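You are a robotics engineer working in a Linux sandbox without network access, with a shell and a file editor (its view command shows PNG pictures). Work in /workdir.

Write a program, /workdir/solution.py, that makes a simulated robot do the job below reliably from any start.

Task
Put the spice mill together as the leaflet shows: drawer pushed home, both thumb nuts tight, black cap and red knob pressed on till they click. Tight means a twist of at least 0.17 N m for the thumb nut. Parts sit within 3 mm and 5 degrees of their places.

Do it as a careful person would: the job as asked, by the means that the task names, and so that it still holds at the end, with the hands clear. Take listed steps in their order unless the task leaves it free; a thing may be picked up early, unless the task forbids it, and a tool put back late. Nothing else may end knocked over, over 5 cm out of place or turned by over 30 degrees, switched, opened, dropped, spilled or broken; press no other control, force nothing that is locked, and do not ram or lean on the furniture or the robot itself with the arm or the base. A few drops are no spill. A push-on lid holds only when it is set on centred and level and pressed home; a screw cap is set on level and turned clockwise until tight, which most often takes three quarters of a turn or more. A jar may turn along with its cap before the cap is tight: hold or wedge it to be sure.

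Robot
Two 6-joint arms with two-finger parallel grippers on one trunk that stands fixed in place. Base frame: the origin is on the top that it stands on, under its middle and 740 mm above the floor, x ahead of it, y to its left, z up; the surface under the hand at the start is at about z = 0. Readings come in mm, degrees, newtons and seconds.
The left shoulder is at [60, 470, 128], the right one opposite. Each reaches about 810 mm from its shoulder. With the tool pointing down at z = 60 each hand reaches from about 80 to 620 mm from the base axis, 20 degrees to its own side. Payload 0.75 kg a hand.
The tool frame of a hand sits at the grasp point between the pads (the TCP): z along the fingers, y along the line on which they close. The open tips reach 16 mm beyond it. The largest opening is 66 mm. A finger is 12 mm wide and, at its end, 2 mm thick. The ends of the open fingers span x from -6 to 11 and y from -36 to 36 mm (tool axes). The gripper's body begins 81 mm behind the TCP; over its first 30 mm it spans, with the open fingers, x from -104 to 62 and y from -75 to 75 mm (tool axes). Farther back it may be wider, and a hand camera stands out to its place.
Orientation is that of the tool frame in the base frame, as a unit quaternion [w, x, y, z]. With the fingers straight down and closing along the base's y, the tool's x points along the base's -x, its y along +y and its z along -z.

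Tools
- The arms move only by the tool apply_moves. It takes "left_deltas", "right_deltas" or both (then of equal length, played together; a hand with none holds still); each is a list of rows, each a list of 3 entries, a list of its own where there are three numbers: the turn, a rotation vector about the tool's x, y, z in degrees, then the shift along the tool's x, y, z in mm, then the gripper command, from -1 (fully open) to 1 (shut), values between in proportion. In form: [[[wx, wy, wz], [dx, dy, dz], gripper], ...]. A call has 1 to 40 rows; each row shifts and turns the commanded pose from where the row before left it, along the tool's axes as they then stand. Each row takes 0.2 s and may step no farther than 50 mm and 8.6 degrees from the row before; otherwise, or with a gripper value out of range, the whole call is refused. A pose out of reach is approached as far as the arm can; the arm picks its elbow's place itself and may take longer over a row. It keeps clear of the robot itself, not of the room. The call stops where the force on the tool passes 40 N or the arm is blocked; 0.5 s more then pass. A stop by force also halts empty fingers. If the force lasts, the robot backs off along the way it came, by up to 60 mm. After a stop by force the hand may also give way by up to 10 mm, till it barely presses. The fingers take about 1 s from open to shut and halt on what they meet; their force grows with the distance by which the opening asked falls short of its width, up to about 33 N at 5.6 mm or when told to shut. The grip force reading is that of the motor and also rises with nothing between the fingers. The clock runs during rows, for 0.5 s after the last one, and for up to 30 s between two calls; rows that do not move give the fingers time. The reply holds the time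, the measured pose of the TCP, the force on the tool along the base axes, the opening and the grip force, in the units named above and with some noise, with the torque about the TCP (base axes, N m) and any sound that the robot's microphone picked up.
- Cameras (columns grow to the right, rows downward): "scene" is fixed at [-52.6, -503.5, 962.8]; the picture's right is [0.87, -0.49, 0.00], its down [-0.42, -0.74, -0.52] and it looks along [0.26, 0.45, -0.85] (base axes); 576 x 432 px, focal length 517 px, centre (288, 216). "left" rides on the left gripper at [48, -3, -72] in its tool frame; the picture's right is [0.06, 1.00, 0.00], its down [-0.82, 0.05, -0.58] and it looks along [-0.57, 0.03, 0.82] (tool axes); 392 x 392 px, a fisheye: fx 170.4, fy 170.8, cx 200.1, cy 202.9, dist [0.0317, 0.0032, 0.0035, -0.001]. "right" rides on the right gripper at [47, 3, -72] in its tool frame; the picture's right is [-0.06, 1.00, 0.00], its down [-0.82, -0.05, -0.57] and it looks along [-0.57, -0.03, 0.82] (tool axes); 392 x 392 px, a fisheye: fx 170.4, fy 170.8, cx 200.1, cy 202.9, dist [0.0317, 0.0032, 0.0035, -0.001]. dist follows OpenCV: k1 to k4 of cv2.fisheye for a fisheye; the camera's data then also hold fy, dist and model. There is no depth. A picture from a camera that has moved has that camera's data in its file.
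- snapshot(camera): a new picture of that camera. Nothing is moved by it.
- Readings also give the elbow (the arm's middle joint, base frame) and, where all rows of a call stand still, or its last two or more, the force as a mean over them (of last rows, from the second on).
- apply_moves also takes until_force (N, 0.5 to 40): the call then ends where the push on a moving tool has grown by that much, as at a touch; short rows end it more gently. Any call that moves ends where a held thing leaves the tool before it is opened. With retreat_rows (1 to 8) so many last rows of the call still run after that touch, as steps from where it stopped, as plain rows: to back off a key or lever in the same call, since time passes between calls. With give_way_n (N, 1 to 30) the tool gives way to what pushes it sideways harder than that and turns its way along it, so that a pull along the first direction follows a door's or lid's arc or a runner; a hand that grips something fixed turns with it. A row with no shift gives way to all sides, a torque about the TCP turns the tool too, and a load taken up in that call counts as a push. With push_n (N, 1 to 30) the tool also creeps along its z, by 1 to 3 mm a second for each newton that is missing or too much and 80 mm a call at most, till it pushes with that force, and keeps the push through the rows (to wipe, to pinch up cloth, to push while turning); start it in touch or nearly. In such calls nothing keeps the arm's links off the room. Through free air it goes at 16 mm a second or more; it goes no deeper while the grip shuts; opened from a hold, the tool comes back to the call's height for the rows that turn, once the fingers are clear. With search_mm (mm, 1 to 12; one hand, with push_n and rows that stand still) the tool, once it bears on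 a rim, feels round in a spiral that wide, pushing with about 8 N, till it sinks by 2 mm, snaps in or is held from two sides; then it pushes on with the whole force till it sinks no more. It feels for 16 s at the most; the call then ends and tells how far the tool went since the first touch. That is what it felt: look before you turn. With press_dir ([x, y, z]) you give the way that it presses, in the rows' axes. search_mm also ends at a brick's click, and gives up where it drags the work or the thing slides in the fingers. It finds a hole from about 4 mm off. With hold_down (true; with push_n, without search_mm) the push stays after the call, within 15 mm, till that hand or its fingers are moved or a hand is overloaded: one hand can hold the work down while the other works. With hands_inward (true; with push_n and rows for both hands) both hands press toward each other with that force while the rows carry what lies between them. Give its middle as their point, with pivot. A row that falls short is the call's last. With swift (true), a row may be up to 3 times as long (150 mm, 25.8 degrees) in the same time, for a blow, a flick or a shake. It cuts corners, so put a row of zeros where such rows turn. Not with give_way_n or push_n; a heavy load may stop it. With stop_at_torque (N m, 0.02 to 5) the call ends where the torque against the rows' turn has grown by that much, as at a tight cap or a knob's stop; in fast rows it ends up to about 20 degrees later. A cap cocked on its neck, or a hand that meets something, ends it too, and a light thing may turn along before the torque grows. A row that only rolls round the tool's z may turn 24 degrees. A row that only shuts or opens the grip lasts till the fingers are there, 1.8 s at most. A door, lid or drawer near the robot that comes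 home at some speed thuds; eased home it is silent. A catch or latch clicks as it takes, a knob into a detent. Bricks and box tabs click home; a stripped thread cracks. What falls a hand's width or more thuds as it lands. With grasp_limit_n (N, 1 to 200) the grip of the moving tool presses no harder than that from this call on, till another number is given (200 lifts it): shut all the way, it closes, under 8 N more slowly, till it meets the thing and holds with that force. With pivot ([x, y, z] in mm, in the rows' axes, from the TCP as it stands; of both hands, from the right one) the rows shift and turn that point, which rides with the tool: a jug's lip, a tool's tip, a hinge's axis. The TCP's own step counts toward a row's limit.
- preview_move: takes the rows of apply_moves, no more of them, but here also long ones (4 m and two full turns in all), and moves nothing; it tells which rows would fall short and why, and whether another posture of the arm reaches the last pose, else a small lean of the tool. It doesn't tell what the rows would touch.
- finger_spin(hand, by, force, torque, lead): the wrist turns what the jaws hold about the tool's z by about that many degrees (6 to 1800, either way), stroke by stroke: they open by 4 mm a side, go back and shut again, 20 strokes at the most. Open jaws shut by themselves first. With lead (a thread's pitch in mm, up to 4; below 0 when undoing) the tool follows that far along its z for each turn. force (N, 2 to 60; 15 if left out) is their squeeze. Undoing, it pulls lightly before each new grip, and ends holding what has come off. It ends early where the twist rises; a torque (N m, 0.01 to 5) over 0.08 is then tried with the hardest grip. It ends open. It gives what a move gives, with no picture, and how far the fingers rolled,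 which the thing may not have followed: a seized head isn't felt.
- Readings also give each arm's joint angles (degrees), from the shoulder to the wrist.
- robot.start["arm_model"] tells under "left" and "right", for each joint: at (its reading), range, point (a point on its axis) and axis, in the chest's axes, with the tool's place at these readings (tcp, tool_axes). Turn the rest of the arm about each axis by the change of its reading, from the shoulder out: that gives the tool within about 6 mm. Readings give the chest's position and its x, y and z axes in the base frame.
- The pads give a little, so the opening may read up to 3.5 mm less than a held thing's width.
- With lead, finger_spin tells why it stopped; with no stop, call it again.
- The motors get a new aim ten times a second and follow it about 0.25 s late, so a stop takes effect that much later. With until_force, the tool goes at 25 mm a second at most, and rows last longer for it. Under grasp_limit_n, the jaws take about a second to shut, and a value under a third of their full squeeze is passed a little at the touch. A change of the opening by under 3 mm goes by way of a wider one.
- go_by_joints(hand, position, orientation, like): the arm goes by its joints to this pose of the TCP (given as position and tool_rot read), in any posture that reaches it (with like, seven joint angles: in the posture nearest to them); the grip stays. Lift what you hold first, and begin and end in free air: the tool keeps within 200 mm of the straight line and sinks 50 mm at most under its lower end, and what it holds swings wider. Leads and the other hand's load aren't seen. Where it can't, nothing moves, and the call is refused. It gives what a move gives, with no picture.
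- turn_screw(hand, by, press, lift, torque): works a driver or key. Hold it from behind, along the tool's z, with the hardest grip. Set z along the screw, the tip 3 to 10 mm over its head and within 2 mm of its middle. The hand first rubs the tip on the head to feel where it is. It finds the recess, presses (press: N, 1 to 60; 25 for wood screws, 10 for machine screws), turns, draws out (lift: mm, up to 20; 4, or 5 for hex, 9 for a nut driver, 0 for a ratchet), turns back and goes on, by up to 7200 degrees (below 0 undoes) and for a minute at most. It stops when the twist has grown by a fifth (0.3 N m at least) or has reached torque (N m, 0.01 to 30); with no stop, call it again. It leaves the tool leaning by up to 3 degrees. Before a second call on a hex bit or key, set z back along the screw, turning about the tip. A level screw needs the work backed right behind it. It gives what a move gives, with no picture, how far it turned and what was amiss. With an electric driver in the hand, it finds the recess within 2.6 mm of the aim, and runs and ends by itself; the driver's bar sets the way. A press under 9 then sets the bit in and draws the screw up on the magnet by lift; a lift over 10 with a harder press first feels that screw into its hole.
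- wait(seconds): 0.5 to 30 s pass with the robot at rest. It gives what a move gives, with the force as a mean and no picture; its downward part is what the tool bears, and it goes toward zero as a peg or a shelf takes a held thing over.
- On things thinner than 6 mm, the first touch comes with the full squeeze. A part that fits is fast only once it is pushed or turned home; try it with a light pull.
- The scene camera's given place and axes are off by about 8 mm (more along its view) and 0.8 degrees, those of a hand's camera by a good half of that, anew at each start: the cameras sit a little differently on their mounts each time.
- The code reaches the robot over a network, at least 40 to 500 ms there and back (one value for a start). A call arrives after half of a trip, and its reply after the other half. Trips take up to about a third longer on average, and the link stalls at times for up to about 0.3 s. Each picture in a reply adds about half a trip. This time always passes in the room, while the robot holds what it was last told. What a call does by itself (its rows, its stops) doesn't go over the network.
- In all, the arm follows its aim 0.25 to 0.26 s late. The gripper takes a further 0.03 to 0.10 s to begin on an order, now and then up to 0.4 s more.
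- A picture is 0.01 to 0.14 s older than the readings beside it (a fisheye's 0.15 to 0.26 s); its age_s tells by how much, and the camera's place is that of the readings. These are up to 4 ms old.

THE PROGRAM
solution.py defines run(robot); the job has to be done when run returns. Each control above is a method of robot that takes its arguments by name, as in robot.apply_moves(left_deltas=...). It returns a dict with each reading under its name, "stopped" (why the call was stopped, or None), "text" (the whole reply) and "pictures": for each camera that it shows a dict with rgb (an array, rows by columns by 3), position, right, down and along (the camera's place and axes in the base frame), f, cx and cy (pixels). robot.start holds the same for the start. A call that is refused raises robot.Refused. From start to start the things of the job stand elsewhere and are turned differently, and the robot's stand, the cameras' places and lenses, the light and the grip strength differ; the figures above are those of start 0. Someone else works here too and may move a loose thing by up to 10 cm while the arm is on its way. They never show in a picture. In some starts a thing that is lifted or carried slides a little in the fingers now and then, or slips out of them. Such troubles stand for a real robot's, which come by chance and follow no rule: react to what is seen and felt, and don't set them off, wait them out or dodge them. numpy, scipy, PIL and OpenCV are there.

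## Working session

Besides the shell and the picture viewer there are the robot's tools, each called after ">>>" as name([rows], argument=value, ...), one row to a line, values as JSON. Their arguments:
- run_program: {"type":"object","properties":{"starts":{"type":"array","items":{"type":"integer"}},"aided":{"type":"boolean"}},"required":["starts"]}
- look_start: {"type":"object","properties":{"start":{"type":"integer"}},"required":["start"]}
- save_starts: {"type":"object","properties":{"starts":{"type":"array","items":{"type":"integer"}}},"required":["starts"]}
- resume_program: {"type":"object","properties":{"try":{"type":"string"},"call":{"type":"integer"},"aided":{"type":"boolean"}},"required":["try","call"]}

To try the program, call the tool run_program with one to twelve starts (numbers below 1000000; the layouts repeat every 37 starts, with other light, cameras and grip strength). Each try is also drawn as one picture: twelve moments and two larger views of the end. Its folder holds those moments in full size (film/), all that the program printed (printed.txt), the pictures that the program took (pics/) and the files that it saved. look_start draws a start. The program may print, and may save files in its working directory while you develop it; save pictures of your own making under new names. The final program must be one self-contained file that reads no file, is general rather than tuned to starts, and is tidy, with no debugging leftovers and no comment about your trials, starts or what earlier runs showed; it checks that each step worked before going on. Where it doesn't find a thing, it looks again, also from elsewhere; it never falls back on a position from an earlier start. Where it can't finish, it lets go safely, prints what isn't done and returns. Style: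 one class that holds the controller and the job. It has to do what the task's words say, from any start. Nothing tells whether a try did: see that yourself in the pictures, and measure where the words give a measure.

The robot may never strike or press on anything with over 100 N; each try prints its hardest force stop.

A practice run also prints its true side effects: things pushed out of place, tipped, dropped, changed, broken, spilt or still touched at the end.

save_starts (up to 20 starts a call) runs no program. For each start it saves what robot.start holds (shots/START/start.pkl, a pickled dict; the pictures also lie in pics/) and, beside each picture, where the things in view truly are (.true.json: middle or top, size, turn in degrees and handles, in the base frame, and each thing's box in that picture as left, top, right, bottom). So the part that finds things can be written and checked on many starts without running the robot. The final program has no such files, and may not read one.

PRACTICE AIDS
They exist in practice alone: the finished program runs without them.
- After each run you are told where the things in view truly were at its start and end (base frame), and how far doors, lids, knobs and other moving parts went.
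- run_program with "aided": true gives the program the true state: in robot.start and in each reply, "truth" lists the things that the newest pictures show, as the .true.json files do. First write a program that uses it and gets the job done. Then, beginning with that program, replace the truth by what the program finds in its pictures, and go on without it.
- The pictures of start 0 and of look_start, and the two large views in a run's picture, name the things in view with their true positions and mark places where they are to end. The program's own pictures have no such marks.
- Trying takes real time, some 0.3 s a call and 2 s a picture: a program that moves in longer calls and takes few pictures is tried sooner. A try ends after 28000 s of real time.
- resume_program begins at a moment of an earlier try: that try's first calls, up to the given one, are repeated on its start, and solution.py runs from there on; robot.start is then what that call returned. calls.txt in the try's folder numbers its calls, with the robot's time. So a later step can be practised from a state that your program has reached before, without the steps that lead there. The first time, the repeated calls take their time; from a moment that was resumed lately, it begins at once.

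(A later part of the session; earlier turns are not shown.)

```bash
cd /workdir && cat src/i_find.py src/p_job.py
```

```text
    # ------------------------------------------------------------ finding the parts

    def floor_at(self, points):
        """The height of what lies under the points: the table, a board or a step of the mill."""
        mill, bridge = self.fixtures['mill'], self.part(BRIDGE)
        slabs = [(self.fixtures['works board'], 0), (self.fixtures['crank board'], 0), (mill, 0),
                 (mill, 1)] + [(bridge, 0)] * bridge.seated
        floor = np.zeros(np.shape(points)[:-1])
        for thing, number in slabs:
            slab = thing.form.solids[number]
            x, y, z = np.moveaxis(apply(inv(thing.place), points), -1, 0)
            over = ((slab.low[0] < x) & (x < slab.high[0]) & (slab.low[1] < y) & (y < slab.high[1])
                    & (z > slab.high[2] - 30))
            floor = np.where(over, slab.high[2] + (thing is bridge) * bridge.seat[2, 3], floor)
        return floor

    def off_limits(self, points):
        """Which points lie in or behind the leaflet, or among the things of other work."""
        inside = apply(inv(self.fixtures['leaflet'].place), points)
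        border = self.fixtures['other work'].place[1, 3] + OTHER_WORK.low[1] - 5
        return ((inside[..., 1] > -10) & (np.abs(inside[..., 0]) < LEAFLET.high[0] + 10)
                | (points[..., 1] > border))

    def behind_mill(self, points, camera):
        mill = inv(self.fixtures['mill'].place)
        inside = apply(mill, points)
        return hidden_by(MILL_BULK, inside, (mill @ camera)[:3, 3]) & (inside[:, 2] < 80)

    def spots(self, views, height):
        """Points over the floor below a height round which the edges run in many directions."""
        points = GROUND + (self.floor_at(GROUND + height * Z) + 12)[..., None] * Z
        total, weights = 0.0, 1e-9
        for view in views:
            strength = view.tensor[..., 2] / (view.tensor[..., 2] + 4.0) * view.free
            busy = cv2.GaussianBlur(strength, (0, 0), 3.5) - norm(edge_field(view, 3.5), axis=2)
            inside = apply(inv(view.camera), points).astype(np.float32)
            pixels, distance = project(view.lens, inside), norm(inside, axis=-1)
            weight = sample(view.free, pixels) * (200 / distance) ** 6 * (distance < 420)
            weight[weight > 0] *= ~self.behind_mill(points[weight > 0], view.camera)
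            total, weights = total + sample(busy, pixels) * weight, weights + weight
        busy = cv2.GaussianBlur(total / weights, (0, 0), 1.2)
        busy[self.off_limits(points)] = 0
        for foot, radius in [((0, 0), 70)] + [(arm.shoulder[:2], 115) for arm in self.arms]:
            busy[norm(points[..., :2] - foot, axis=-1) < radius] = 0
        peaks = (busy == cv2.dilate(busy, np.ones((7, 7)))) & (busy > 0.25)
        bonus = np.minimum(0.6 * busy[peaks] - 0.33, 0)
        return sorted(zip(points[peaks], bonus), key=lambda spot: -spot[1])

    def resting(self, form, point, rotation):
        """The shape with this rotation, set down with its middle over the point."""
        place = pose(point, rotation) @ shift(*-form.middle)
        return shift(z=self.floor_at(point) - apply(place, form.points)[:, 2].min()) @ place

    def unsunk(self, form, place, view, slack):
        """The place, drawn toward the camera where it lies deeper than slack in the floor."""
        points = apply(place, form.points)
        depth = self.floor_at(points).min() - points[:, 2].min() - slack
        sight = view.camera[:3, 3] - apply(place, form.middle)
        return shift(*sight / max(sight[2], 40) * max(depth, 0)) @ place

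    def stances(self, part, point, tilts):
        """The ways in which a part may stand or lie round a point."""
        step, period = 12 if part.form.reach > 45 else 18, part.period or 1
        return [self.resting(part.form, point, rot(Z * yaw) @ rot(Y * tilt) @ rot(Z * roll))
                for tilt in tilts for roll in range(0, period if tilt % 180 else 1, 90)
                for yaw in range(0, 360 if tilt % 180 else period, step)]

    def merit(self, views, part, score, place):
        """A fit's score, less what its colour and its whereabouts speak against it."""
        points = apply(place, part.form.points)
        height = (points[:, 2] - self.floor_at(points)).min()
        tone = np.median(self.tones(views, apply(place, part.form.core), 4), axis=0)
        slack = norm(views[-1].camera[:3, 3] - points[0]) / 30 + 9 * (part.holder is not None)
        return (score - 0.015 * min(off_colour(part, tone), 25)
                + UPSIDE_DOWN_BONUS.get(part.name, 0) * (tilt_of(place) > 150 and score > 0.25)
                - 0.3 * self.off_limits(points).any() - 0.008 * max(abs(height) - slack, 0))

    def polish(self, views, part, place):
        """Fits a rough place of a part to pictures, each of which may be a little off."""
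        form, count = part.form, len(views)
        place, _ = self.home_in(views, form, place, np.array([2, 2, 2, 8, 8, 6]), 1.6, 300)
        backs = [inv(view.camera) for view in views]

        def layout(x):
            slips = [(0, 0)] + list(x[6:].reshape(-1, 2))
            return [shift(*slip) @ back @ nudge(place, x[:6], form.middle)
                    for slip, back in zip(slips, backs)]

        items = [(view, form, self.covers(view.camera)) for view in views]
        x = fit_edges(items, layout, (4, 4, 2, 8, 8, 8) + (2, 2) * (count - 1),
                      (2.5, 2, 1.5, 1.2)).x
        score = np.mean([evidence(view, form, seen, covers)
                         for (view, _, covers), seen in zip(items, layout(x))])
        place = nudge(place, x[:6], form.middle)
        return self.merit(views, part, score, place), place

    def is_taken(self, point, part):
        """Whether another part is known to have its middle at about this point."""
        return any(norm(apply(other.place, other.form.middle) - point) < 12
                   for other in self.parts if other is not part and other.place is not None)

    def unexplained(self, view, part):
        """A copy of a view in which the edges of the other known things are masked."""
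        taken = np.zeros(view.free.shape, np.uint8)
        for thing in list(self.fixtures.values()) + self.parts:
            if thing is not part and thing.place is not None and thing.form is not OTHER_WORK:
                place = inv(view.camera) @ thing.place
                points, along = visible_edges(view, thing.form, place,
                                              self.covers(view.camera, [thing]))
                ends = points[:, None] + thing.form.spacing / 2 * along[:, None] * [[-1], [1]]
                pixels = project(view.lens, apply(place, ends)).round().astype(np.int32)
                cv2.polylines(taken, pixels, False, 1, thickness=6)
        return Record(**{**vars(view), 'free': view.free * (taken == 0), 'fields': {}})

    def search(self, part, views, spots, tilts):
        """Places near the spots that look like the part, the best first."""
        form, rough = part.form, []
        reach, step = (form.reach // 4 * 4 - 4, 4) if form.reach > 40 else (21, 3)
        most_off_colour = 9 if form is SPINDLE else 4
        patch = np.stack(np.meshgrid(*[np.arange(-12, 13, 4)] * 2, [0]), -1).reshape(-1, 3)
        for spot, bonus in spots:
            near = self.nearest_views([view for view in views
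                                       if not self.behind_mill([spot], view.camera)[0]], spot, 3)
            if not near or self.is_taken(spot, part):
                continue
            if off_colour(part, self.tones(near, spot + patch, 4)).min() < most_off_colour:
                found = self.scan(near[:2], form, self.stances(part, spot, tilts), reach, step)
                for rank, (score, place) in enumerate(found[:3]):
                    merit = self.merit(near, part, score, place) + bonus - 0.05 * rank
                    rough.append((merit, bonus, place, near))
        rough.sort(key=lambda lead: -lead[0])
        leads = []
        for _, bonus, place, near in rough[:14]:
            merit, place = self.polish(near, part, place)
            middle = apply(place, form.middle)
            if merit + bonus > -0.05 and not self.is_taken(middle, part):
                misses = sum(norm((middle - blank)[:2]) < 30 for blank in part.blanks)
                leads.append((merit + bonus - 0.1 * misses, middle, place))
        leads.sort(key=lambda lead: -lead[0])
        return [place for k, (_, middle, place) in enumerate(leads)
                if all(norm(middle - other[1]) > 25 for other in leads[:k])]

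    def peer(self, point, distance, besides=None):
        """A view of a point from a hand that hovers over it; besides is a view to differ from."""
        tools = np.array([pose(point, hand_rotation(yaw, lean)) @ shift(z=-distance - more)
                          for more in (0, 35, 80) for lean in (0, 25) for yaw in range(0, 360, 30)])
        options = []
        for arm in self.free_arms():
            costs = self.posture_costs(arm, tools, tools @ shift(z=-15), 66, room=15)
            for tool, cost in zip(tools, costs):
                eye = (tool @ arm.mount)[:3, 3]
                if np.isfinite(cost):
                    cost += 30 * self.behind_mill([point], tool @ arm.mount)[0]
                    cost += norm(eye - point) / 40 + norm(self.joints_for(arm, tool) - arm.q) / 150
                    if besides is not None:
                        apart = norm(eye - besides.camera[:3, 3])
                        cost += 9 * (arm is not besides.arm) - apart / 35
                    options.append((cost, arm, tool))
        if not options:
            raise Trouble('no hand can look there')
        _, arm, tool = min(options, key=lambda option: option[0])
        self.take_turn(arm)
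        self.set_opening(arm, 66)
        self.travel(arm, tool)
        return self.look(arm)

    def recognise(self, part, views, lead, reach):
        """How the part lies near a lead, judged from close views; with the merit."""
        form, point = part.form, apply(lead, part.form.middle)
        fits = [self.polish(views, part, lead)]
        for tilt in range(0, 181, 30):
            if tilt == 0 or part.lost or not part.period or max(fit[0] for fit in fits) < 0.2:
                found = self.scan(views, form, self.stances(part, point, [tilt]), reach, 3)
                fits += [self.polish(views, part, place) for _, place in found[:2]]
        for flip in part.flips + part.flips[:-1]:
            fits.append(self.polish(views, part, max(fits, key=lambda fit: fit[0])[1] @ flip))
        merit, place = max(fits, key=lambda fit: fit[0])
        if (form is SPACER or form is BRIDGE) and tilt_of(place) > 90:
            place = place @ turn(180 * X, form.middle)
        return merit, place

    def confirm(self, part, lead):
        """Looks at a lead from two sides; if the part is there, notes how it lies."""
        part.place, form = lead, part.form
        above = apply(lead, form.points)[:, 2].max() - apply(lead, form.middle)[2]
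        views = [self.peer(apply(lead, form.middle), above + 58)]
        merit, place = self.recognise(part, views, lead, 18)
        self.note('first', merit, part, place)
        if merit > 0.06:
            views.append(self.peer(apply(place, form.middle), above + 30, views[0]))
            merit, place = self.recognise(part, views, place, 6)
            self.note('second', merit, part, place)
            place = self.unsunk(form, place, views[1], 1.5)
        found = (merit > (0.1 if form is SPINDLE else 0.17)
                 and not self.is_taken(apply(place, form.middle), part))
        if found and form is SPINDLE and part.holder is not None and tilt_of(place) < 10:
            upright = self.fixtures['works board'].place @ part.holder
            if norm(apply(upright, part.grip) - apply(place, part.grip)) < 20:
                place = upright
        part.place, part.lost = place if found else None, not found
        part.blanks = [] if found else part.blanks + [apply(lead, form.middle)]
        return found

    def leads_in(self, views, part, most, tilts=(0, 90, 180)):
        """Places that look like the part: first those that other things do not explain."""
        spots = self.spots(views, 150)
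        masked = [self.unexplained(view, part) for view in views]
        yield from self.search(part, masked, spots, tilts)[:most]
        yield from self.search(part, views, spots, tilts)[:most - 1]

    def locate(self, part, leads):
        """Finds the part: at one of the leads, else round about, else anywhere on the table."""
        if any(self.confirm(part, lead) for lead in leads[:3]):
            return
        if leads:
            point = apply(leads[0], part.form.middle) * (1, 1, 0)
            views = [self.peer(point, 170)]
            views.append(self.peer(point, 170, views[0]))
            if any(self.confirm(part, lead) for lead in self.leads_in(views, part, 2)):
                return
        height = 200 + 30 * self.part(SPINDLE).seated
        views = [view for arm in self.free_arms() for view in self.look_around(arm, height)]
        if not any(self.confirm(part, lead) for lead in self.leads_in(views, part, 3)):
            raise Trouble('the %s is nowhere to be seen' % part.name)

    def look_for(self, part):
        """Finds a part that has been let go or moved, beginning where it was last."""
        leads = []
        if part.place is not None:
            middle = apply(part.place, part.form.middle)
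            leads = [self.resting(part.form, middle, part.place[:3, :3])]
        self.locate(part, leads)

    def find_parts(self):
        """Picks the parts out of the survey, the large ones first, and looks at each closely."""
        spots, leads = self.spots(self.views, 0), []
        for part in sorted(self.parts, key=lambda part: (part.holder is None, -part.form.reach)):
            if part.holder is None:
                found = self.search(part, self.views, spots, (0,) if part.period else (0, 80))
            else:
                found = [self.fixtures['works board'].place @ part.holder]
            part.place = found[0] if found else None
            leads.append((part, found))
        leads.sort(key=lambda entry: -entry[1][0][1, 3] if entry[1] else np.inf)
        for part, found in leads:
            self.locate(part, found)

    def find_mill(self):
        """Finds the mill again after it has been moved."""
        mill = self.fixtures['mill']
        arm = max(self.free_arms(), key=lambda arm: arm.side * mill.place[1, 3])
        views = self.nearest_views(self.look_around(arm, 240), apply(mill.place, 40 * Z), 4)
        start = pose(mill.place[:3, 3] * (1, 1, 0), rot(Z * heading(mill.place[:3, 0])))
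        places = [start @ turn(Z * yaw) for yaw in range(-32, 33, 8)]
        found = [self.home_in(views, MILL, place, np.array([3, 3, 0, 0, 0, 3]), 2.0, 200)
                 for _, place in self.scan(views, MILL, places, 115, 5)[:4]]
        self.move_mill(max(found, key=lambda entry: entry[1])[0])
        self.fit_mill(self.peer(apply(mill.place, 155 * Z), 75), 8)
        self.mill_lost = False

    # ------------------------------------------------------------ the job

    def press_on(self, arm, part, goal):
        """Presses the held knob or cap down till it clicks."""
        for force in (9, 15, 22):
            if not self.clicked:
                self.press(arm, force, [pose()] * 12)
            if not self.clicked:
                self.way_left(arm, part, goal)
        if not self.clicked and self.whim < 1:
            raise Trouble('the %s does not click' % part.name)

    def holds_knob_on_pin(self, arm):
        """Whether the held knob is so far down its pin that it could lift the crank off."""
        knob = self.part(KNOB)
        if arm.holding is not knob:
            return False
        x, y, z = (inv(self.seat_of(knob)) @ self.tool_at(arm) @ knob.held)[:3, 3]
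        return np.hypot(x, y) < 12 and -8 < z < 13

    def set_on(self, part):
        """Puts a part on the mill from above, and looks that it sits there."""
        arm, goal = self.fetch(part)
        self.bring(arm, part, goal)
        try:
            self.lower(arm, part, goal)
            if part.clicks:
                self.press_on(arm, part, goal)
        except Trouble:
            if not self.holds_knob_on_pin(arm):
                raise
            self.note('ON PIN', 0)
        self.leave(arm, part, goal)
        part.done = part.clicks and self.clicked
        if part.done:
            return
        proud = self.inspect(self.look(arm), part, part.sits, part.rest + 4.5)
        if part.form is NUT and proud < -0.5:
            part.seated, part.place = False, part.place @ part.flips[0]
            raise Trouble('the %s is upside down and slides down its stud' % part.name)
        if proud > part.rest + 4.5:
            part.seated = False
            raise Trouble('the %s does not sit right' % part.name)

    def check_stud(self, nut):
        """Notes a nut that has got away as seated if it is on its stud; the thread may hold it."""
        self.look_for(nut)
        place = nut.place
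        if (norm(apply(place, NUT.middle) - apply(self.seat_of(nut), 11 * Z)) < 14
                and not 30 < tilt_of(place) < 150):
            with suppress(Trouble):
                proud = self.inspect(self.peer(place[:3, 3], 60), nut, nut.seat)
                if (-1 if tilt_of(place) > 90 else -3) < proud < nut.rest + 4.5:
                    return
            nut.place, nut.seated, nut.lost = place, False, False

    def press_home(self, part):
        """Presses on top of a part with the shut fingers till it clicks.

        One that stays silent time and again, and is seen to be down, has clicked unheard.
        """
        top = apply(part.sits, part.form.high * Z)
        arm, stance = self.stance_at(top + 2 * Z, range(0, 360, 30), (0, 10, 20), 0, [part],
                                     (PAD_X, 0, TIP))
        self.clicked = False
        self.straddle(arm, stance, 0)
        for force in (12, 20, 30):
            if not self.clicked:
                self.press(arm, force, [pose()] * 12)
        part.done = self.clicked
        self.lift(arm)
        if not part.done:
            view = self.peer(apply(part.place, part.form.middle), 70)
            if self.inspect(view, part, part.seat) > 1.5 or self.whim < 2:
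                raise Trouble('the %s does not click' % part.name)

    def find_crank(self):
        """Looks which way the crank points."""
        view, crank = None, self.part(CRANK)
        for _ in range(4):
            view = self.peer(apply(self.fixtures['mill'].place @ crank.sits, (25, 0, 15)), 60, view)
            self.fit_mill(view, 5)
            if self.fit_crank(view):
                return self.crank_heading()
        raise Trouble('the crank is not seen on the spindle')

    def square_crank(self):
        """Turns the crank back to its mark by its knob, if it has moved off."""
        crank, knob = self.part(CRANK), self.part(KNOB)
        mark = apply(DROOPING_CRANK @ KNOB_ON_CRANK, knob.usual_hold['grip'])
        crank.done = False
        for count in range(10):
            yaw = self.find_crank()
            if abs(yaw) < 1.5 + 0.3 * count:
                crank.done = True
                return
            if abs(yaw) > 10:
                twist = -np.clip(yaw, -30, 30)
                self.pinch(rot(Z * yaw) @ mark, range(0, 360, 30), 40, [knob], twist)
            else:
                twist = -yaw
                self.pinch(mark, (0, 180), 40 + 2.5 * abs(yaw), [knob])
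            self.turn_crank(yaw + twist)
        raise Trouble('the crank does not stay at its mark')

    def install(self, part):
        """Does the leaflet's step for a part, or what is left of it."""
        form = part.form
        if form is NUT and part.lost:
            self.check_stud(part)
        if form is CRANK and not part.seated and len(self.free_arms()) == 2:
            self.square_spindle()
        if form is BRIDGE and part.offers:
            if part.lost:
                self.look_for(part)
            self.right_spindle()
        if part.clicks:
            with suppress(Trouble):
                self.find_crank()
        if not part.seated:
            (self.slide_in if form is DRAWER else self.set_on)(part)
        if form is DRAWER:
            self.push_home(part)
        elif form is NUT:
            self.screw_down(part)
        elif form is CRANK:
            self.turn_crank(self.crank_heading())
        elif part.clicks and not part.done:
            self.press_home(part)
        part.done = True

    def check_drawer(self):
        drawer = self.part(DRAWER)
        drawer.done = False
        if self.drawer_gap(drawer) > 2.5:
            self.push_home(drawer)
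        drawer.done = True

    def put_aside(self):
        """Sets down what the hands hold, if need be with the fingertips on the table."""
        for arm in self.arms:
            for slack in (0, 12, None):
                if arm.holding is None:
                    break
                if slack is None:
                    raise Trouble('there is no room for the %s' % arm.holding.name)
                move = self.aside_move(arm, arm.holding, inv(arm.holding.held) @ shift(z=-slack))
                if np.isfinite(move.cost):
                    self.take_turn(arm)
                    self.set_down(arm, arm.holding, move.goal)

    def way_up(self, arm):
        """How far a hand has to rise to be clear; a part may be threaded on the mill."""
        part = arm.holding
        if part is not None and part.stops:
            x, y, z = (inv(self.seat_of(part)) @ self.tool_at(arm) @ part.held)[:3, 3]
            if np.hypot(x, y) < 30:
                return max(part.stops[0] + 14 - z, 10)
        return 45 * (self.tool_at(arm)[2, 3] < 225)

    def raise_hands(self):
        """Opens fingers that are shut on something fixed, and lifts hands that are low."""
        for arm in filter(self.way_up, self.arms):
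            self.relax(arm)
            if arm.holding is None and arm.grip == 1:
                self.set_opening(arm, min(arm.width + 9, 66))
            self.lift(arm, self.way_up(arm))

    def withdraw(self):
        self.mill_lost = False
        self.raise_hands()
        self.put_aside()
        for arm in sorted(self.arms, key=lambda arm: arm.side * self.tool_at(arm)[1, 3]):
            self.park(arm)

    def recover(self, regrip):
        """Gets the hands clear after a trouble, and finds the mill if it has been moved."""
        held = [arm.holding for arm in self.arms if arm.holding is not None]
        for part in held:
            part.holder = None
        self.raise_hands()
        if self.mill_lost:
            self.find_mill()
        if any(part.askew or regrip and part.form is not SPINDLE for part in held):
            self.put_aside()

    def persist(self, step, *things):
        """Does a step, and tries it again from where a trouble has left things."""
        for attempt in range(ATTEMPTS):
            self.whim = 0.5 * attempt
            for arm in self.arms:
                arm.reluctance = self.random.uniform(0, max(attempt - 1, 0))
            try:
                if attempt:
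                    self.recover(attempt % 3 == 0)
                return step(*things)
            except (Trouble, self.robot.Refused, ValueError, cv2.error) as trouble:
                self.note('TROUBLE', str(trouble))
                reason = str(trouble)
        raise Trouble(reason)

    def prepare_table(self):
        self.persist(self.survey)
        self.persist(self.find_parts)
        self.views = []
        self.share_out_nuts()
        for part in self.parts[1:]:
            self.persist(self.clear_the_way, part)

    def build(self):
        for part in self.parts:
            if not part.done:
                self.persist(self.install, part)
        self.persist(self.square_crank)
        self.persist(self.check_drawer)

    def run(self):
        try:
            self.prepare_table()
            self.build()
        except Trouble as trouble:
            print('Stopped, because %s.' % trouble)
        try:
            self.persist(self.withdraw)
        except Trouble as trouble:
            print('The hands are not clear, because %s.' % trouble)
        undone = [part.name for part in self.parts if not part.done]
        print('Not done: %s.' % ', '.join(undone) if undone else 'The spice mill is put together.')


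def run(robot):
    MillAssembler(robot).run()
```

```bash
cd /workdir && cat src/k_pick.py src/f_parts.py
```

```text
    # ------------------------------------------------------------ measuring close up

    def refit(self, part, views, spread, tilt):
        """Fits a part that lies on the table to pictures; says how well it fits."""
        form, place = part.form, part.place
        if spread > 2:
            sigma = np.array([spread, spread, 1.5, tilt, tilt, 4 * (part.period > 0)])
            place, _ = self.home_in(views, form, place, sigma, 1.0 + spread / 3)
        backs = [inv(view.camera) for view in views]
        found = fit_edges([(view, form, self.covers(view.camera)) for view in views],
                          lambda x: [back @ nudge(part.place, x, form.middle) for back in backs],
                          (3 * spread, 3 * spread, 1.5, tilt, tilt, 10), (3, 2, 1.5, 1.2, 1.2),
                          step_to(part.place, place, form.middle))
        part.place = nudge(part.place, found.x, form.middle)
        return found.score

    def fit_held(self, view, part, slack):
        """Measures how the part lies in the fingers, and looks wider where it has slid.

        It slides up or down rather than across, so the fit is made in a frame that hangs plumb.
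        The camera sees pitch poorly; that of a part which stood level is known from the pick.
        """
        down = -self.tool_at(view.arm)[2, :3]
        plumb = turn(-Y * heading(down[[2, 0]]))
        seen, held = Record(**{**vars(view), 'camera': plumb @ view.arm.mount}), plumb @ part.held
        back, item = inv(seen.camera), (view, part.form, self.covers(view.camera))

        def fit(slack, pitch, place):
            across = slack if part.form.reach > 40 else 0.4 + 0.2 * slack
            roll = min(0.45 * pitch + 0.2, 0.7 * slack + 0.3)
            sigma = np.array([across, 0.5, slack, roll, pitch, 1.5])
            if slack > 1:
                place, _ = self.home_in([seen], part.form, place, 0.7 * sigma, 2.5)
            found = fit_edges([item], lambda x: [back @ nudge(held, x, part.grip)], sigma,
                              (3, 2, 1.5, 1.2, 1.2), step_to(held, place, part.grip))
            return found.score, inv(plumb) @ nudge(held, found.x, part.grip)

        score, part.held = fit(slack, 0.45 if part.known_pitch else 1.5 * slack, held)
        if score < 0.7 * part.usual_fit:
            turns = [pitch * Y for pitch in range(-48, 49, 12)]
            turns += [size * axis for size in (-7, 7, -16, 16) for axis in (X, Z) if part.period]
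            fits = [fit(5, 7.5, nudge(held, (0, 0, 0, *way), part.grip)) for way in turns]
            fits = [(wide - 0.002 * angle(place[:3, 2], part.held[:3, 2]), place)
                    for wide, place in fits]
            slid = fit(5, 0.45, held)
            wide, place = max(fits + [slid], key=lambda entry: entry[0] + 0.05 * (entry is slid))
            self.note('wide', (score, wide, part.usual_fit))
            if wide > score + 0.06:
                part.known_pitch &= place is slid[1]
                score, part.held = wide, place
        return score

    @staticmethod
    def fit_slide(view, spindle):
        """Measures only how far the held spindle has slid; its burr is lost against the ring."""
        item, seen = (view, SPINDLE_HEAD, ()), inv(view.arm.mount) @ spindle.held
        fits = [fit_edges([item], lambda x: [seen @ shift(z=x[0])], [4], (2, 1.5, 1.2), [start])
                for start in (0, 4, -4, -8, -12)]
        found = max(fits, key=lambda fit: fit.score - 0.008 * abs(fit.x[0]))
        spindle.held = spindle.held @ shift(z=found.x[0])
        return found.score

    def move_mill(self, place):
        self.fixtures['mill'].place = place
        for part in self.parts:
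            if part.seated:
                part.place = place @ part.sits

    def assembly(self, view, place, but):
        """The edges that a view shows of the mill at a place and of what is on it, but for some."""
        seated = [part for part in self.parts if part.seated]
        things = [(MILL, pose())] + [(part.form, part.sits) for part in seated]
        covers = [(form, inv(view.camera) @ place @ sits) for form, sits in things]
        held, points, tangents = view.arm.holding, [], []
        if held is not None:
            covers.append((held.form, inv(view.arm.mount) @ held.held))
        for k, (form, sits) in enumerate(things):
            if k == 0 or not any(seated[k - 1] is other for other in but):
                found = visible_edges(view, form, covers[k][1], covers[:k] + covers[k + 1:])
                points.append(apply(sits, found[0]))
                tangents.append(found[1] @ sits[:3, :3].T)
        return wire(points, tangents, 100 * Z)

    def fit_mill(self, view, slack, but=None):
        """Measures where the mill lies as seen from this hand; but is a part not to go by.

        Nor does the crank serve, for it turns freely.
        """
        place, back = self.fixtures['mill'].place, inv(view.camera)
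        but = [but, self.part(CRANK), self.part(KNOB)]

        def fit(form, guess, spread):
            found = fit_edges([(view, form, ())], lambda x: [back @ nudge(place, x, form.middle)],
                              spread * np.array([2, 2, 2, .5, .5, .7]), (4, 3, 2, 1.5, 1.2),
                              step_to(place, guess, form.middle))
            return found.score, nudge(place, found.x, form.middle)

        edges = self.assembly(view, place, but)
        fits = [fit(edges, place, slack)]
        for spread in (3, 5, 8, 8, 12):
            if max(score for score, _ in fits) < 0.24 or spread <= max(slack, 3):
                sigma = spread * np.array([1, 1, .6, .15, .15, .25])
                guess, _ = self.home_in([view], edges, place, sigma, 1 + spread / 3)
                fits.append(fit(edges, guess, spread))
        score, guess = max(fits, key=lambda entry: entry[0])
        if norm(apply(guess, edges.middle) - apply(place, edges.middle)) > 2:
            score, guess = fit(self.assembly(view, guess, but), guess, max(slack, 5))
        if score < 0.17:
            bare = self.assembly(view, guess, self.parts)
            if fit(bare, guess, max(slack, 5))[0] < 0.16:
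                self.mill_lost = True
                raise Trouble('the mill is not where it was')
        self.move_mill(guess)
        return score  # dev

    def crank_heading(self):
        return heading(apply(self.part(CRANK).sits, CRANK_THROW * X))

    def turn_crank(self, yaw):
        """Notes which way the crank, and with it the knob's seat, points on the mill."""
        crank, knob = self.part(CRANK), self.part(KNOB)
        crank.sits = turn(Z * yaw) @ DROOPING_CRANK
        knob.sits = knob.seat = crank.sits @ KNOB_ON_CRANK
        self.move_mill(self.fixtures['mill'].place)

    def fit_crank(self, view):
        """Measures where the crank points; says whether the picture makes that clear."""
        crank, knob, mill = self.part(CRANK), self.part(KNOB), self.fixtures['mill'].place
        form = CRANK_WITH_KNOB if knob.seated else CRANK
        back, covers = inv(view.camera), self.covers(view.camera, [crank, knob])

        def fit(yaw):
            rest = mill @ turn(Z * yaw) @ DROOPING_CRANK
            guess, _ = self.home_in([view], form, rest, np.array([1.5, 1.5, 0.7, 0.4, 0.4, 3]),
                                    2.0, 120)
            found = fit_edges([(view, form, covers)], lambda x: [back @ nudge(rest, x, HUB)],
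                              (1.5, 1.5, 0.7, 0.8, 0.8, 8), (3, 2, 1.5, 1.2),
                              step_to(rest, guess, HUB))
            place = nudge(rest, found.x, HUB)
            merit = evidence(view, form, back @ place, covers) + found.score - 0.002 * found.oddness
            return merit, heading(apply(inv(mill) @ place, CRANK_THROW * X))

        fits = [fit(self.crank_heading() + yaw) for yaw in (-4, 0, 4, *range(0, 360, 8))]
        merit, yaw = max(fits)
        rival = max(other for other, way in fits if abs(wrap(way - yaw)) > 25)
        clear = merit > max(rival + 0.08, 0.3)
        self.note('crank', (merit, rival, yaw), crank)
        if clear:
            self.turn_crank(yaw)
        return clear

    def fit_pin(self, view, knob):
        """Measures the held knob's seat on the crank, which knob and fingers partly hide."""
        crank, back = self.part(CRANK), inv(view.camera) @ self.fixtures['mill'].place
        covers = self.covers(view.camera, [crank]) + [(KNOB, inv(view.arm.mount) @ knob.held)]
        found = fit_edges([(view, CRANK, covers)], lambda x: [back @ nudge(crank.sits, x, HUB)],
                          (1, 1, 0.5, 0.5, 0.5, 1.5), (3, 2, 1.5, 1.2))
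        knob.seat = nudge(crank.sits, found.x, HUB) @ KNOB_ON_CRANK

    # ------------------------------------------------------------ picking up

    def check_on(self, arm, part, spread):
        """Measures a part that the hand is closing in on."""
        before = part.place
        tilt = 3.0 if tilt_of(before) > 6 else 0.2 if part.holder is not None else 1.0
        view = self.look(arm)
        score = part.usual_fit = self.refit(part, [view], spread, tilt)
        part.place = self.unsunk(part.form, part.place, view, 4.5)
        self.note('check', score, part)
        if score < (0.04 if part.form is SPINDLE else 0.12):
            part.place, part.lost = before, True
            raise Trouble('the %s is no longer there' % part.name)

    def pick(self, arm, part, grasp):
        self.take_turn(arm)
        self.set_opening(arm, opening_for(part))
        self.travel(arm, part.place @ grasp @ shift(z=-APPROACH))
        self.check_on(arm, part, 5)
        for _ in range(3):
            tool = part.place @ grasp
            self.reach(arm, tool @ shift(z=-18), tool[:3, 2], 1.2)
            self.check_on(arm, part, 3)
            if norm((inv(self.tool_at(arm)) @ part.place @ grasp)[:2, 3]) < 1.3:
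                break
        self.close_in(arm, part.place @ grasp)
        self.check_on(arm, part, 2)
        held = inv(self.tool_at(arm)) @ part.place
        part.known_pitch = tilt_of(part.place) < 7 and len(part.yaws) > 4
        if part.known_pitch:
            pitch = swing(held[:3, 2], self.tool_at(arm)[2, :3])[1]
            held = nudge(held, (0, 0, 0, 0, pitch * min(1, 20 / part.form.reach), 0), part.grip)
        self.set_opening(arm, 0, grasp_limit_n=200)
        self.note('shut', arm.width, part)
        if abs(arm.width - part.width) > 4:
            part.lost, part.rise = True, 2 * (arm.width > part.width)
            raise Trouble('the fingers missed the %s' % part.name)
        held[1, 3] -= apply(held, part.grip)[1]
        part.held, part.place, part.askew, arm.holding = held, None, False, part
        self.lift(arm, 30 if part.holder is None else 45)
        if part.form is not SPINDLE:
            _a = self.fit_held(self.look(arm), part, 2.0)
            self.note('held', _a, part)

    def release(self, arm, part):
        self.relax(arm)
        self.set_opening(arm, part.width + 9)
        part.place, part.holder, arm.holding = self.tool_at(arm) @ part.held, None, None

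    def set_down(self, arm, part, goal):
        self.travel(arm, shift(z=40) @ goal @ inv(part.held))
        self.fit_held(self.look(arm), part, 2.0)
        self.reach(arm, shift(z=14) @ goal @ inv(part.held), -Z, 2.0)
        self.go_on(arm, shift(z=-3) @ goal @ inv(part.held))
        self.release(arm, part)
        part.lost = True
        if abs(self.tool_at(arm)[2, 1]) > 0.3:
            self.glide(arm, self.tool_at(arm) @ shift(z=-30), 10)
        self.lift(arm, 40)

    def fetch(self, part):
        """Gets the part into a hand that can put it on the mill; gives that arm and the
        goal, as seen from the part's seat. A turn of the hand that has failed is avoided."""
        for _ in range(7):
            if not any(arm.holding is part for arm in self.arms):
                if part.lost:
                    self.look_for(part)
                part.move = self.plan(part)
                self.pick(part.move.arm, part, part.move.grasp)
            arm = part.move.arm
            self.take_turn(arm)
            if not part.move.final:
                self.set_down(arm, part, part.move.goal)
                continue
            goals, entries = self.seat_goals(part)
            costs = self.put_costs(arm, part, goals, entries, inv(part.held)[None], -2)[:, 0]
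            costs += [2 * sum(angle(tool[:3, 1], way) < 25 for way in part.offers)
                      for tool in np.array(goals) @ inv(part.held)]
            if np.isfinite(costs.min()):
                return arm, inv(self.seat_of(part)) @ goals[costs.argmin()]
            self.put_aside()
        raise Trouble('the %s does not come to lie well' % part.name)


# ---------------------------------------------------------------- the things on the table

STUDS = (-42.0, 42.0)
CRANK_THROW, NUT_WIDTH = 70.0, 24.6
DRAWER_NOSE, DRAWER_KNOB = np.array([0, 55.5, 0]), np.array([0, -55, 18.5])
SPINDLE_SQUARE, KNOB_ON_CRANK = np.array([0, 0, 164.5]), shift(CRANK_THROW, 0, 4)
HUB, PIN = 6 * Z, (CRANK_THROW, 0)
DROOPING_CRANK = shift(z=153) @ turn(3.5 * Y, HUB)
LEAFLET_LEAN, SPINDLE_LYING = 27.0, 96.0
LOOK_ALIKES = {'drawer': ((Z, 9 * Y), (Y, 17.7 * Z)), 'ring burr': ((X, 11.4 * Z),),
               'hopper': ((X, 23 * Z),), 'thumb nut': ((X, 9.5 * Z),), 'black cap': ((X, 7 * Z),),
               'crank': ((X, 2 * Z), (Z, 35 * X)), 'red knob': ((X, 18 * Z),)}
UPSIDE_DOWN_BONUS = {'thumb nut': 0.11, 'black cap': 0.02}
END_TO_END = {'drawer': (35.5, 23), 'bridge': (8, 5), 'thumb nut': (14, 0), 'spacer': (17.5, 3),
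              'crank': (14, 4), 'red knob': (36, 0), 'black cap': (15.5, 0)}
LEEWAY = {'hopper': 7.5, 'bridge': 7.5, 'spacer': 10, 'crank': 7.5, 'red knob': 7.5, 'black cap': 5}
END_ON = {'spindle': (0.1, 0.4), 'red knob': (0, 0.15)}
HOLDERS = {'spindle': shift(70, 75, 6), 'bridge': shift(-43, 15, 25)}

MILL = shape([box((-70, 70), (-115, 60), (0, 12)), box((-52.2, 52.2), (-52.2, 52.2), (12, 80)),
              box((-36, 36), (-52.25, -52.2), (57, 72)),
              box((-25, 25), (-25, 25), (74, 80), cut=True), rod(18, 52, 74, cut=True),
              box((-29.7, 29.7), (-52.2, 44), (12, 52), cut=True, mouth=-Y),
              rod(8, 55, 64), rod(4.5, 57, 64, cut=True)]
             + [rod(6, 80, 127.5, at=(x, 0)) for x in STUDS]
             + [rod(3, 127.5, 148, at=(x, 0)) for x in STUDS], 5.0, 45)
WORKS_BOARD = shape([box((-120, 120), (-115, 115), (0, 17))], 9.0, 8)
CRANK_BOARD = shape([box((-100, 100), (-80, 80), (0, 10))], 7.0, 8)
LEAFLET = shape([box((-210, 210), (0, 1), (0, 297))], 12.0, 4)

DRAWER = shape([box((-27.7, 27.7), (-33.2, 55.5), (0, 35.5)),
                box((-29.4, 29.4), (-37.7, -33.2), (0, 35.5)),
                box((-23.9, 23.9), (-33.2, 51.8), (3.7, 35.5), cut=True),
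                lathe([(-55, 4.5), (-52.3, 7.4), (-37.7, 3.2)], at=(0, 18.5), axis=1)], 4.0, 45)
RING = shape([rod(16.7, 0, 8.7), box((-24, 24), (-24, 24), (8.7, 14)), rod(18.5, 14, 26),
              lathe([(0, 13), (26, 15)], cut=True)], 3.0)
SPINDLE = shape([rod(4, 0, 8.5), lathe([(8.5, 13), (21, 13), (36.6, 6)]), rod(4.1, 36.6, 95.3),
                 box((-3, 3), (-3, 3), (95.3, 110.6)), rod(2.6, 110.6, 121)], 2.5)
SPINDLE_HEAD = shape([rod(4.1, 80, 95.3)] + SPINDLE.solids[3:], 1.5)
HOPPER = shape([lathe([(0, 22.4), (10.5, 22.4), (27, 28.3), (45.5, 29)]),
                lathe([(0, 20.2), (10.5, 20.2), (27, 26.3), (45.5, 27.4)], cut=True)], 3.5, 60)
BRIDGE = shape([box((-54, 54), (-11, 11), (0, 8)), rod(4.4, 0, 8, cut=True)]
               + [rod(3.4, 0, 8, at=(x, 0), cut=True) for x in STUDS], 3.0)
NUT = shape([rod(7, 0, 5), rod(12.4, 5, 14), rod(3, 0, 14, cut=True)], 2.0)
SPACER = shape([rod(9, 0, 17.5), rod(4.4, 0, 17.5, cut=True)], 2.0)
CRANK = shape([rod(11, 0, 14), box((0, 71), (-7.9, 7.9), (0, 4)), rod(7.9, 0, 4, at=(71, 0)),
               rod(3.8, 4, 19, at=PIN), rod(2.5, 19, 21, at=PIN, edges=False),
               box((-3.1, 3.1), (-3.1, 3.1), (0, 14), cut=True)], 2.5)
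KNOB = shape([lathe([(0, 9), (16, 9), (21, 12), (30.3, 12.6), (36, 8)]), rod(3.7, 0, 0.4)], 2.2)
CRANK_WITH_KNOB = shape(CRANK.solids[:3] + [lathe(KNOB.solids[0].profile + (4, 0), at=PIN)], 2.5)
CAP = shape([rod(7.7, 0, 13.3), lathe([(13.3, 6), (16, 1)], edges=False), rod(2.8, 0, 0.4)], 1.8)

MILL_BULK = shape([box((-54, 54), (-54, 54), (0, 82), edges=False),
                   box((-56, 56), (-28, 28), (82, 150), edges=False)], probes=8)
POLE = shape([rod(55, 0, 90, edges=False), rod(32, 90, 900, edges=False)])
ARM_BASE = shape([rod(105, 0, 25, edges=False), rod(75, 25, 170, edges=False)])
OTHER_WORK = shape([box((100, 900), (235, 700), (0, 130), edges=False)])
UNSURVEYED = shape([box((100, 900), (-900, 900), (0, 150), edges=False),
                    box((520, 900), (-900, 900), (0, 270), edges=False)])


def hold(grip, width, yaws=range(0, 360, 15), frame=np.eye(3)):
    """A way to hold a part: at grip, where it is width wide, with the hand at one of the yaws
    round the z axis of frame."""
    return dict(grip=np.array(grip, float), width=width, yaws=yaws, frame=frame)


def other_holds(part):
    """Holds for a part that lies so that the usual one fails: by its flange, or end to end."""
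    if part.form is RING:
        return [hold(11.4 * Z, 48, range(0, 360, 90))]
    if part.name not in END_TO_END or not 50 < tilt_of(part.place) < 130:
        return []
    length, rise = END_TO_END[part.name]
    up = unit(part.place[2, :3] * (1, 1, 0))
    frame = np.array([np.cross(Z, up), Z, up]).T
    return [hold(length / 2 * Z + rise * up, length, (0, 180), frame)]


def part_list():
    """The parts in the leaflet's order.

    tone is the part's lightness, redness and yellowness against the table. seat is its place on
    the mill, and period the turn after which it fits again. stops are the heights over the seat
    at which it meets something, and rest that to which it sinks without force.
    """
    def part(name, form, tone, seat, period, usual_hold, stops, rest=0):
        return Record(name=name, form=form, tone=tone, seat=shift(*seat), period=period,
                      usual_hold=usual_hold, stops=stops, rest=rest, holder=HOLDERS.get(name),
                      flips=[turn(180 * axis, about) for axis, about in LOOK_ALIKES.get(name, ())],
                      clicks=form is KNOB or form is CAP, place=None, held=None, move=None,
                      blanks=[], offers=[], rise=0, known_pitch=False, askew=False, lost=False,
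                      seated=False, done=False, **usual_hold)

    brass, by_rim = (0.8, 0.09, 0.55), hold(9.5 * Z, NUT_WIDTH)
    return [
        part('drawer', DRAWER, (0.88, 0.12, 0.24), (0, -19.5, 15), 360,
             hold((0, -14, 25), 55.4, (90,)), ()),
        part('ring burr', RING, (0.72, 0.01, 0), (0, 0, 67), 90, hold(25.5 * Z, 37), (50, 14)),
        part('spindle', SPINDLE, (0.5, 0.09, 0.2), (0, 0, 56.5), 90, hold(88 * Z, 8.2), (35.5,)),
        part('hopper', HOPPER, (0.45, 0.27, 0.45), (0, 0, 81), 0, hold(38 * Z, 57.5), (97.5, 12)),
        part('bridge', BRIDGE, (0.47, 0.01, 0), (0, 0, 127.5), 180,
             hold(4 * Z, 22, (0, 180)), (50,)),
        part('thumb nut', NUT, brass, (STUDS[0], 0, 135.5), 0, by_rim, (12.5,), 5.5),
        part('thumb nut', NUT, brass, (STUDS[1], 0, 135.5), 0, by_rim, (12.5,), 5.5),
        part('spacer', SPACER, (1.3, 0.01, 0), (0, 0, 135.5), 0, hold(11 * Z, 18), (42,)),
        part('crank', CRANK, (0.9, 0.01, 0), (0, 0, 153), 360, hold(11 * Z, 22), (24.5,)),
        part('red knob', KNOB, (0.67, 0.5, 0.18), (CRANK_THROW, 0, 157), 0, hold(26 * Z, 24.6),
             (17,), 3),
        part('black cap', CAP, (0.42, 0.01, 0), (0, 0, 167.5), 0, hold(9 * Z, 16), (10,), 3)]


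def opening_for(part):
    return min(max(part.width + 15, 24), 66)


def way_out(part):
    """The direction in which a part comes off the mill."""
    return -Y if part.form is DRAWER else Z


def off_colour(part, tones):
    """How unlike the part's colour these tones are; about 1 is usual for the part itself."""
    light, red, yellow = part.tone
    return ((np.log(tones[..., 0] / light) / 0.35) ** 2 + ((tones[..., 1] - red) / 0.08) ** 2
            + ((tones[..., 2] - yellow) / (0.07 + 0.35 * yellow)) ** 2)
```

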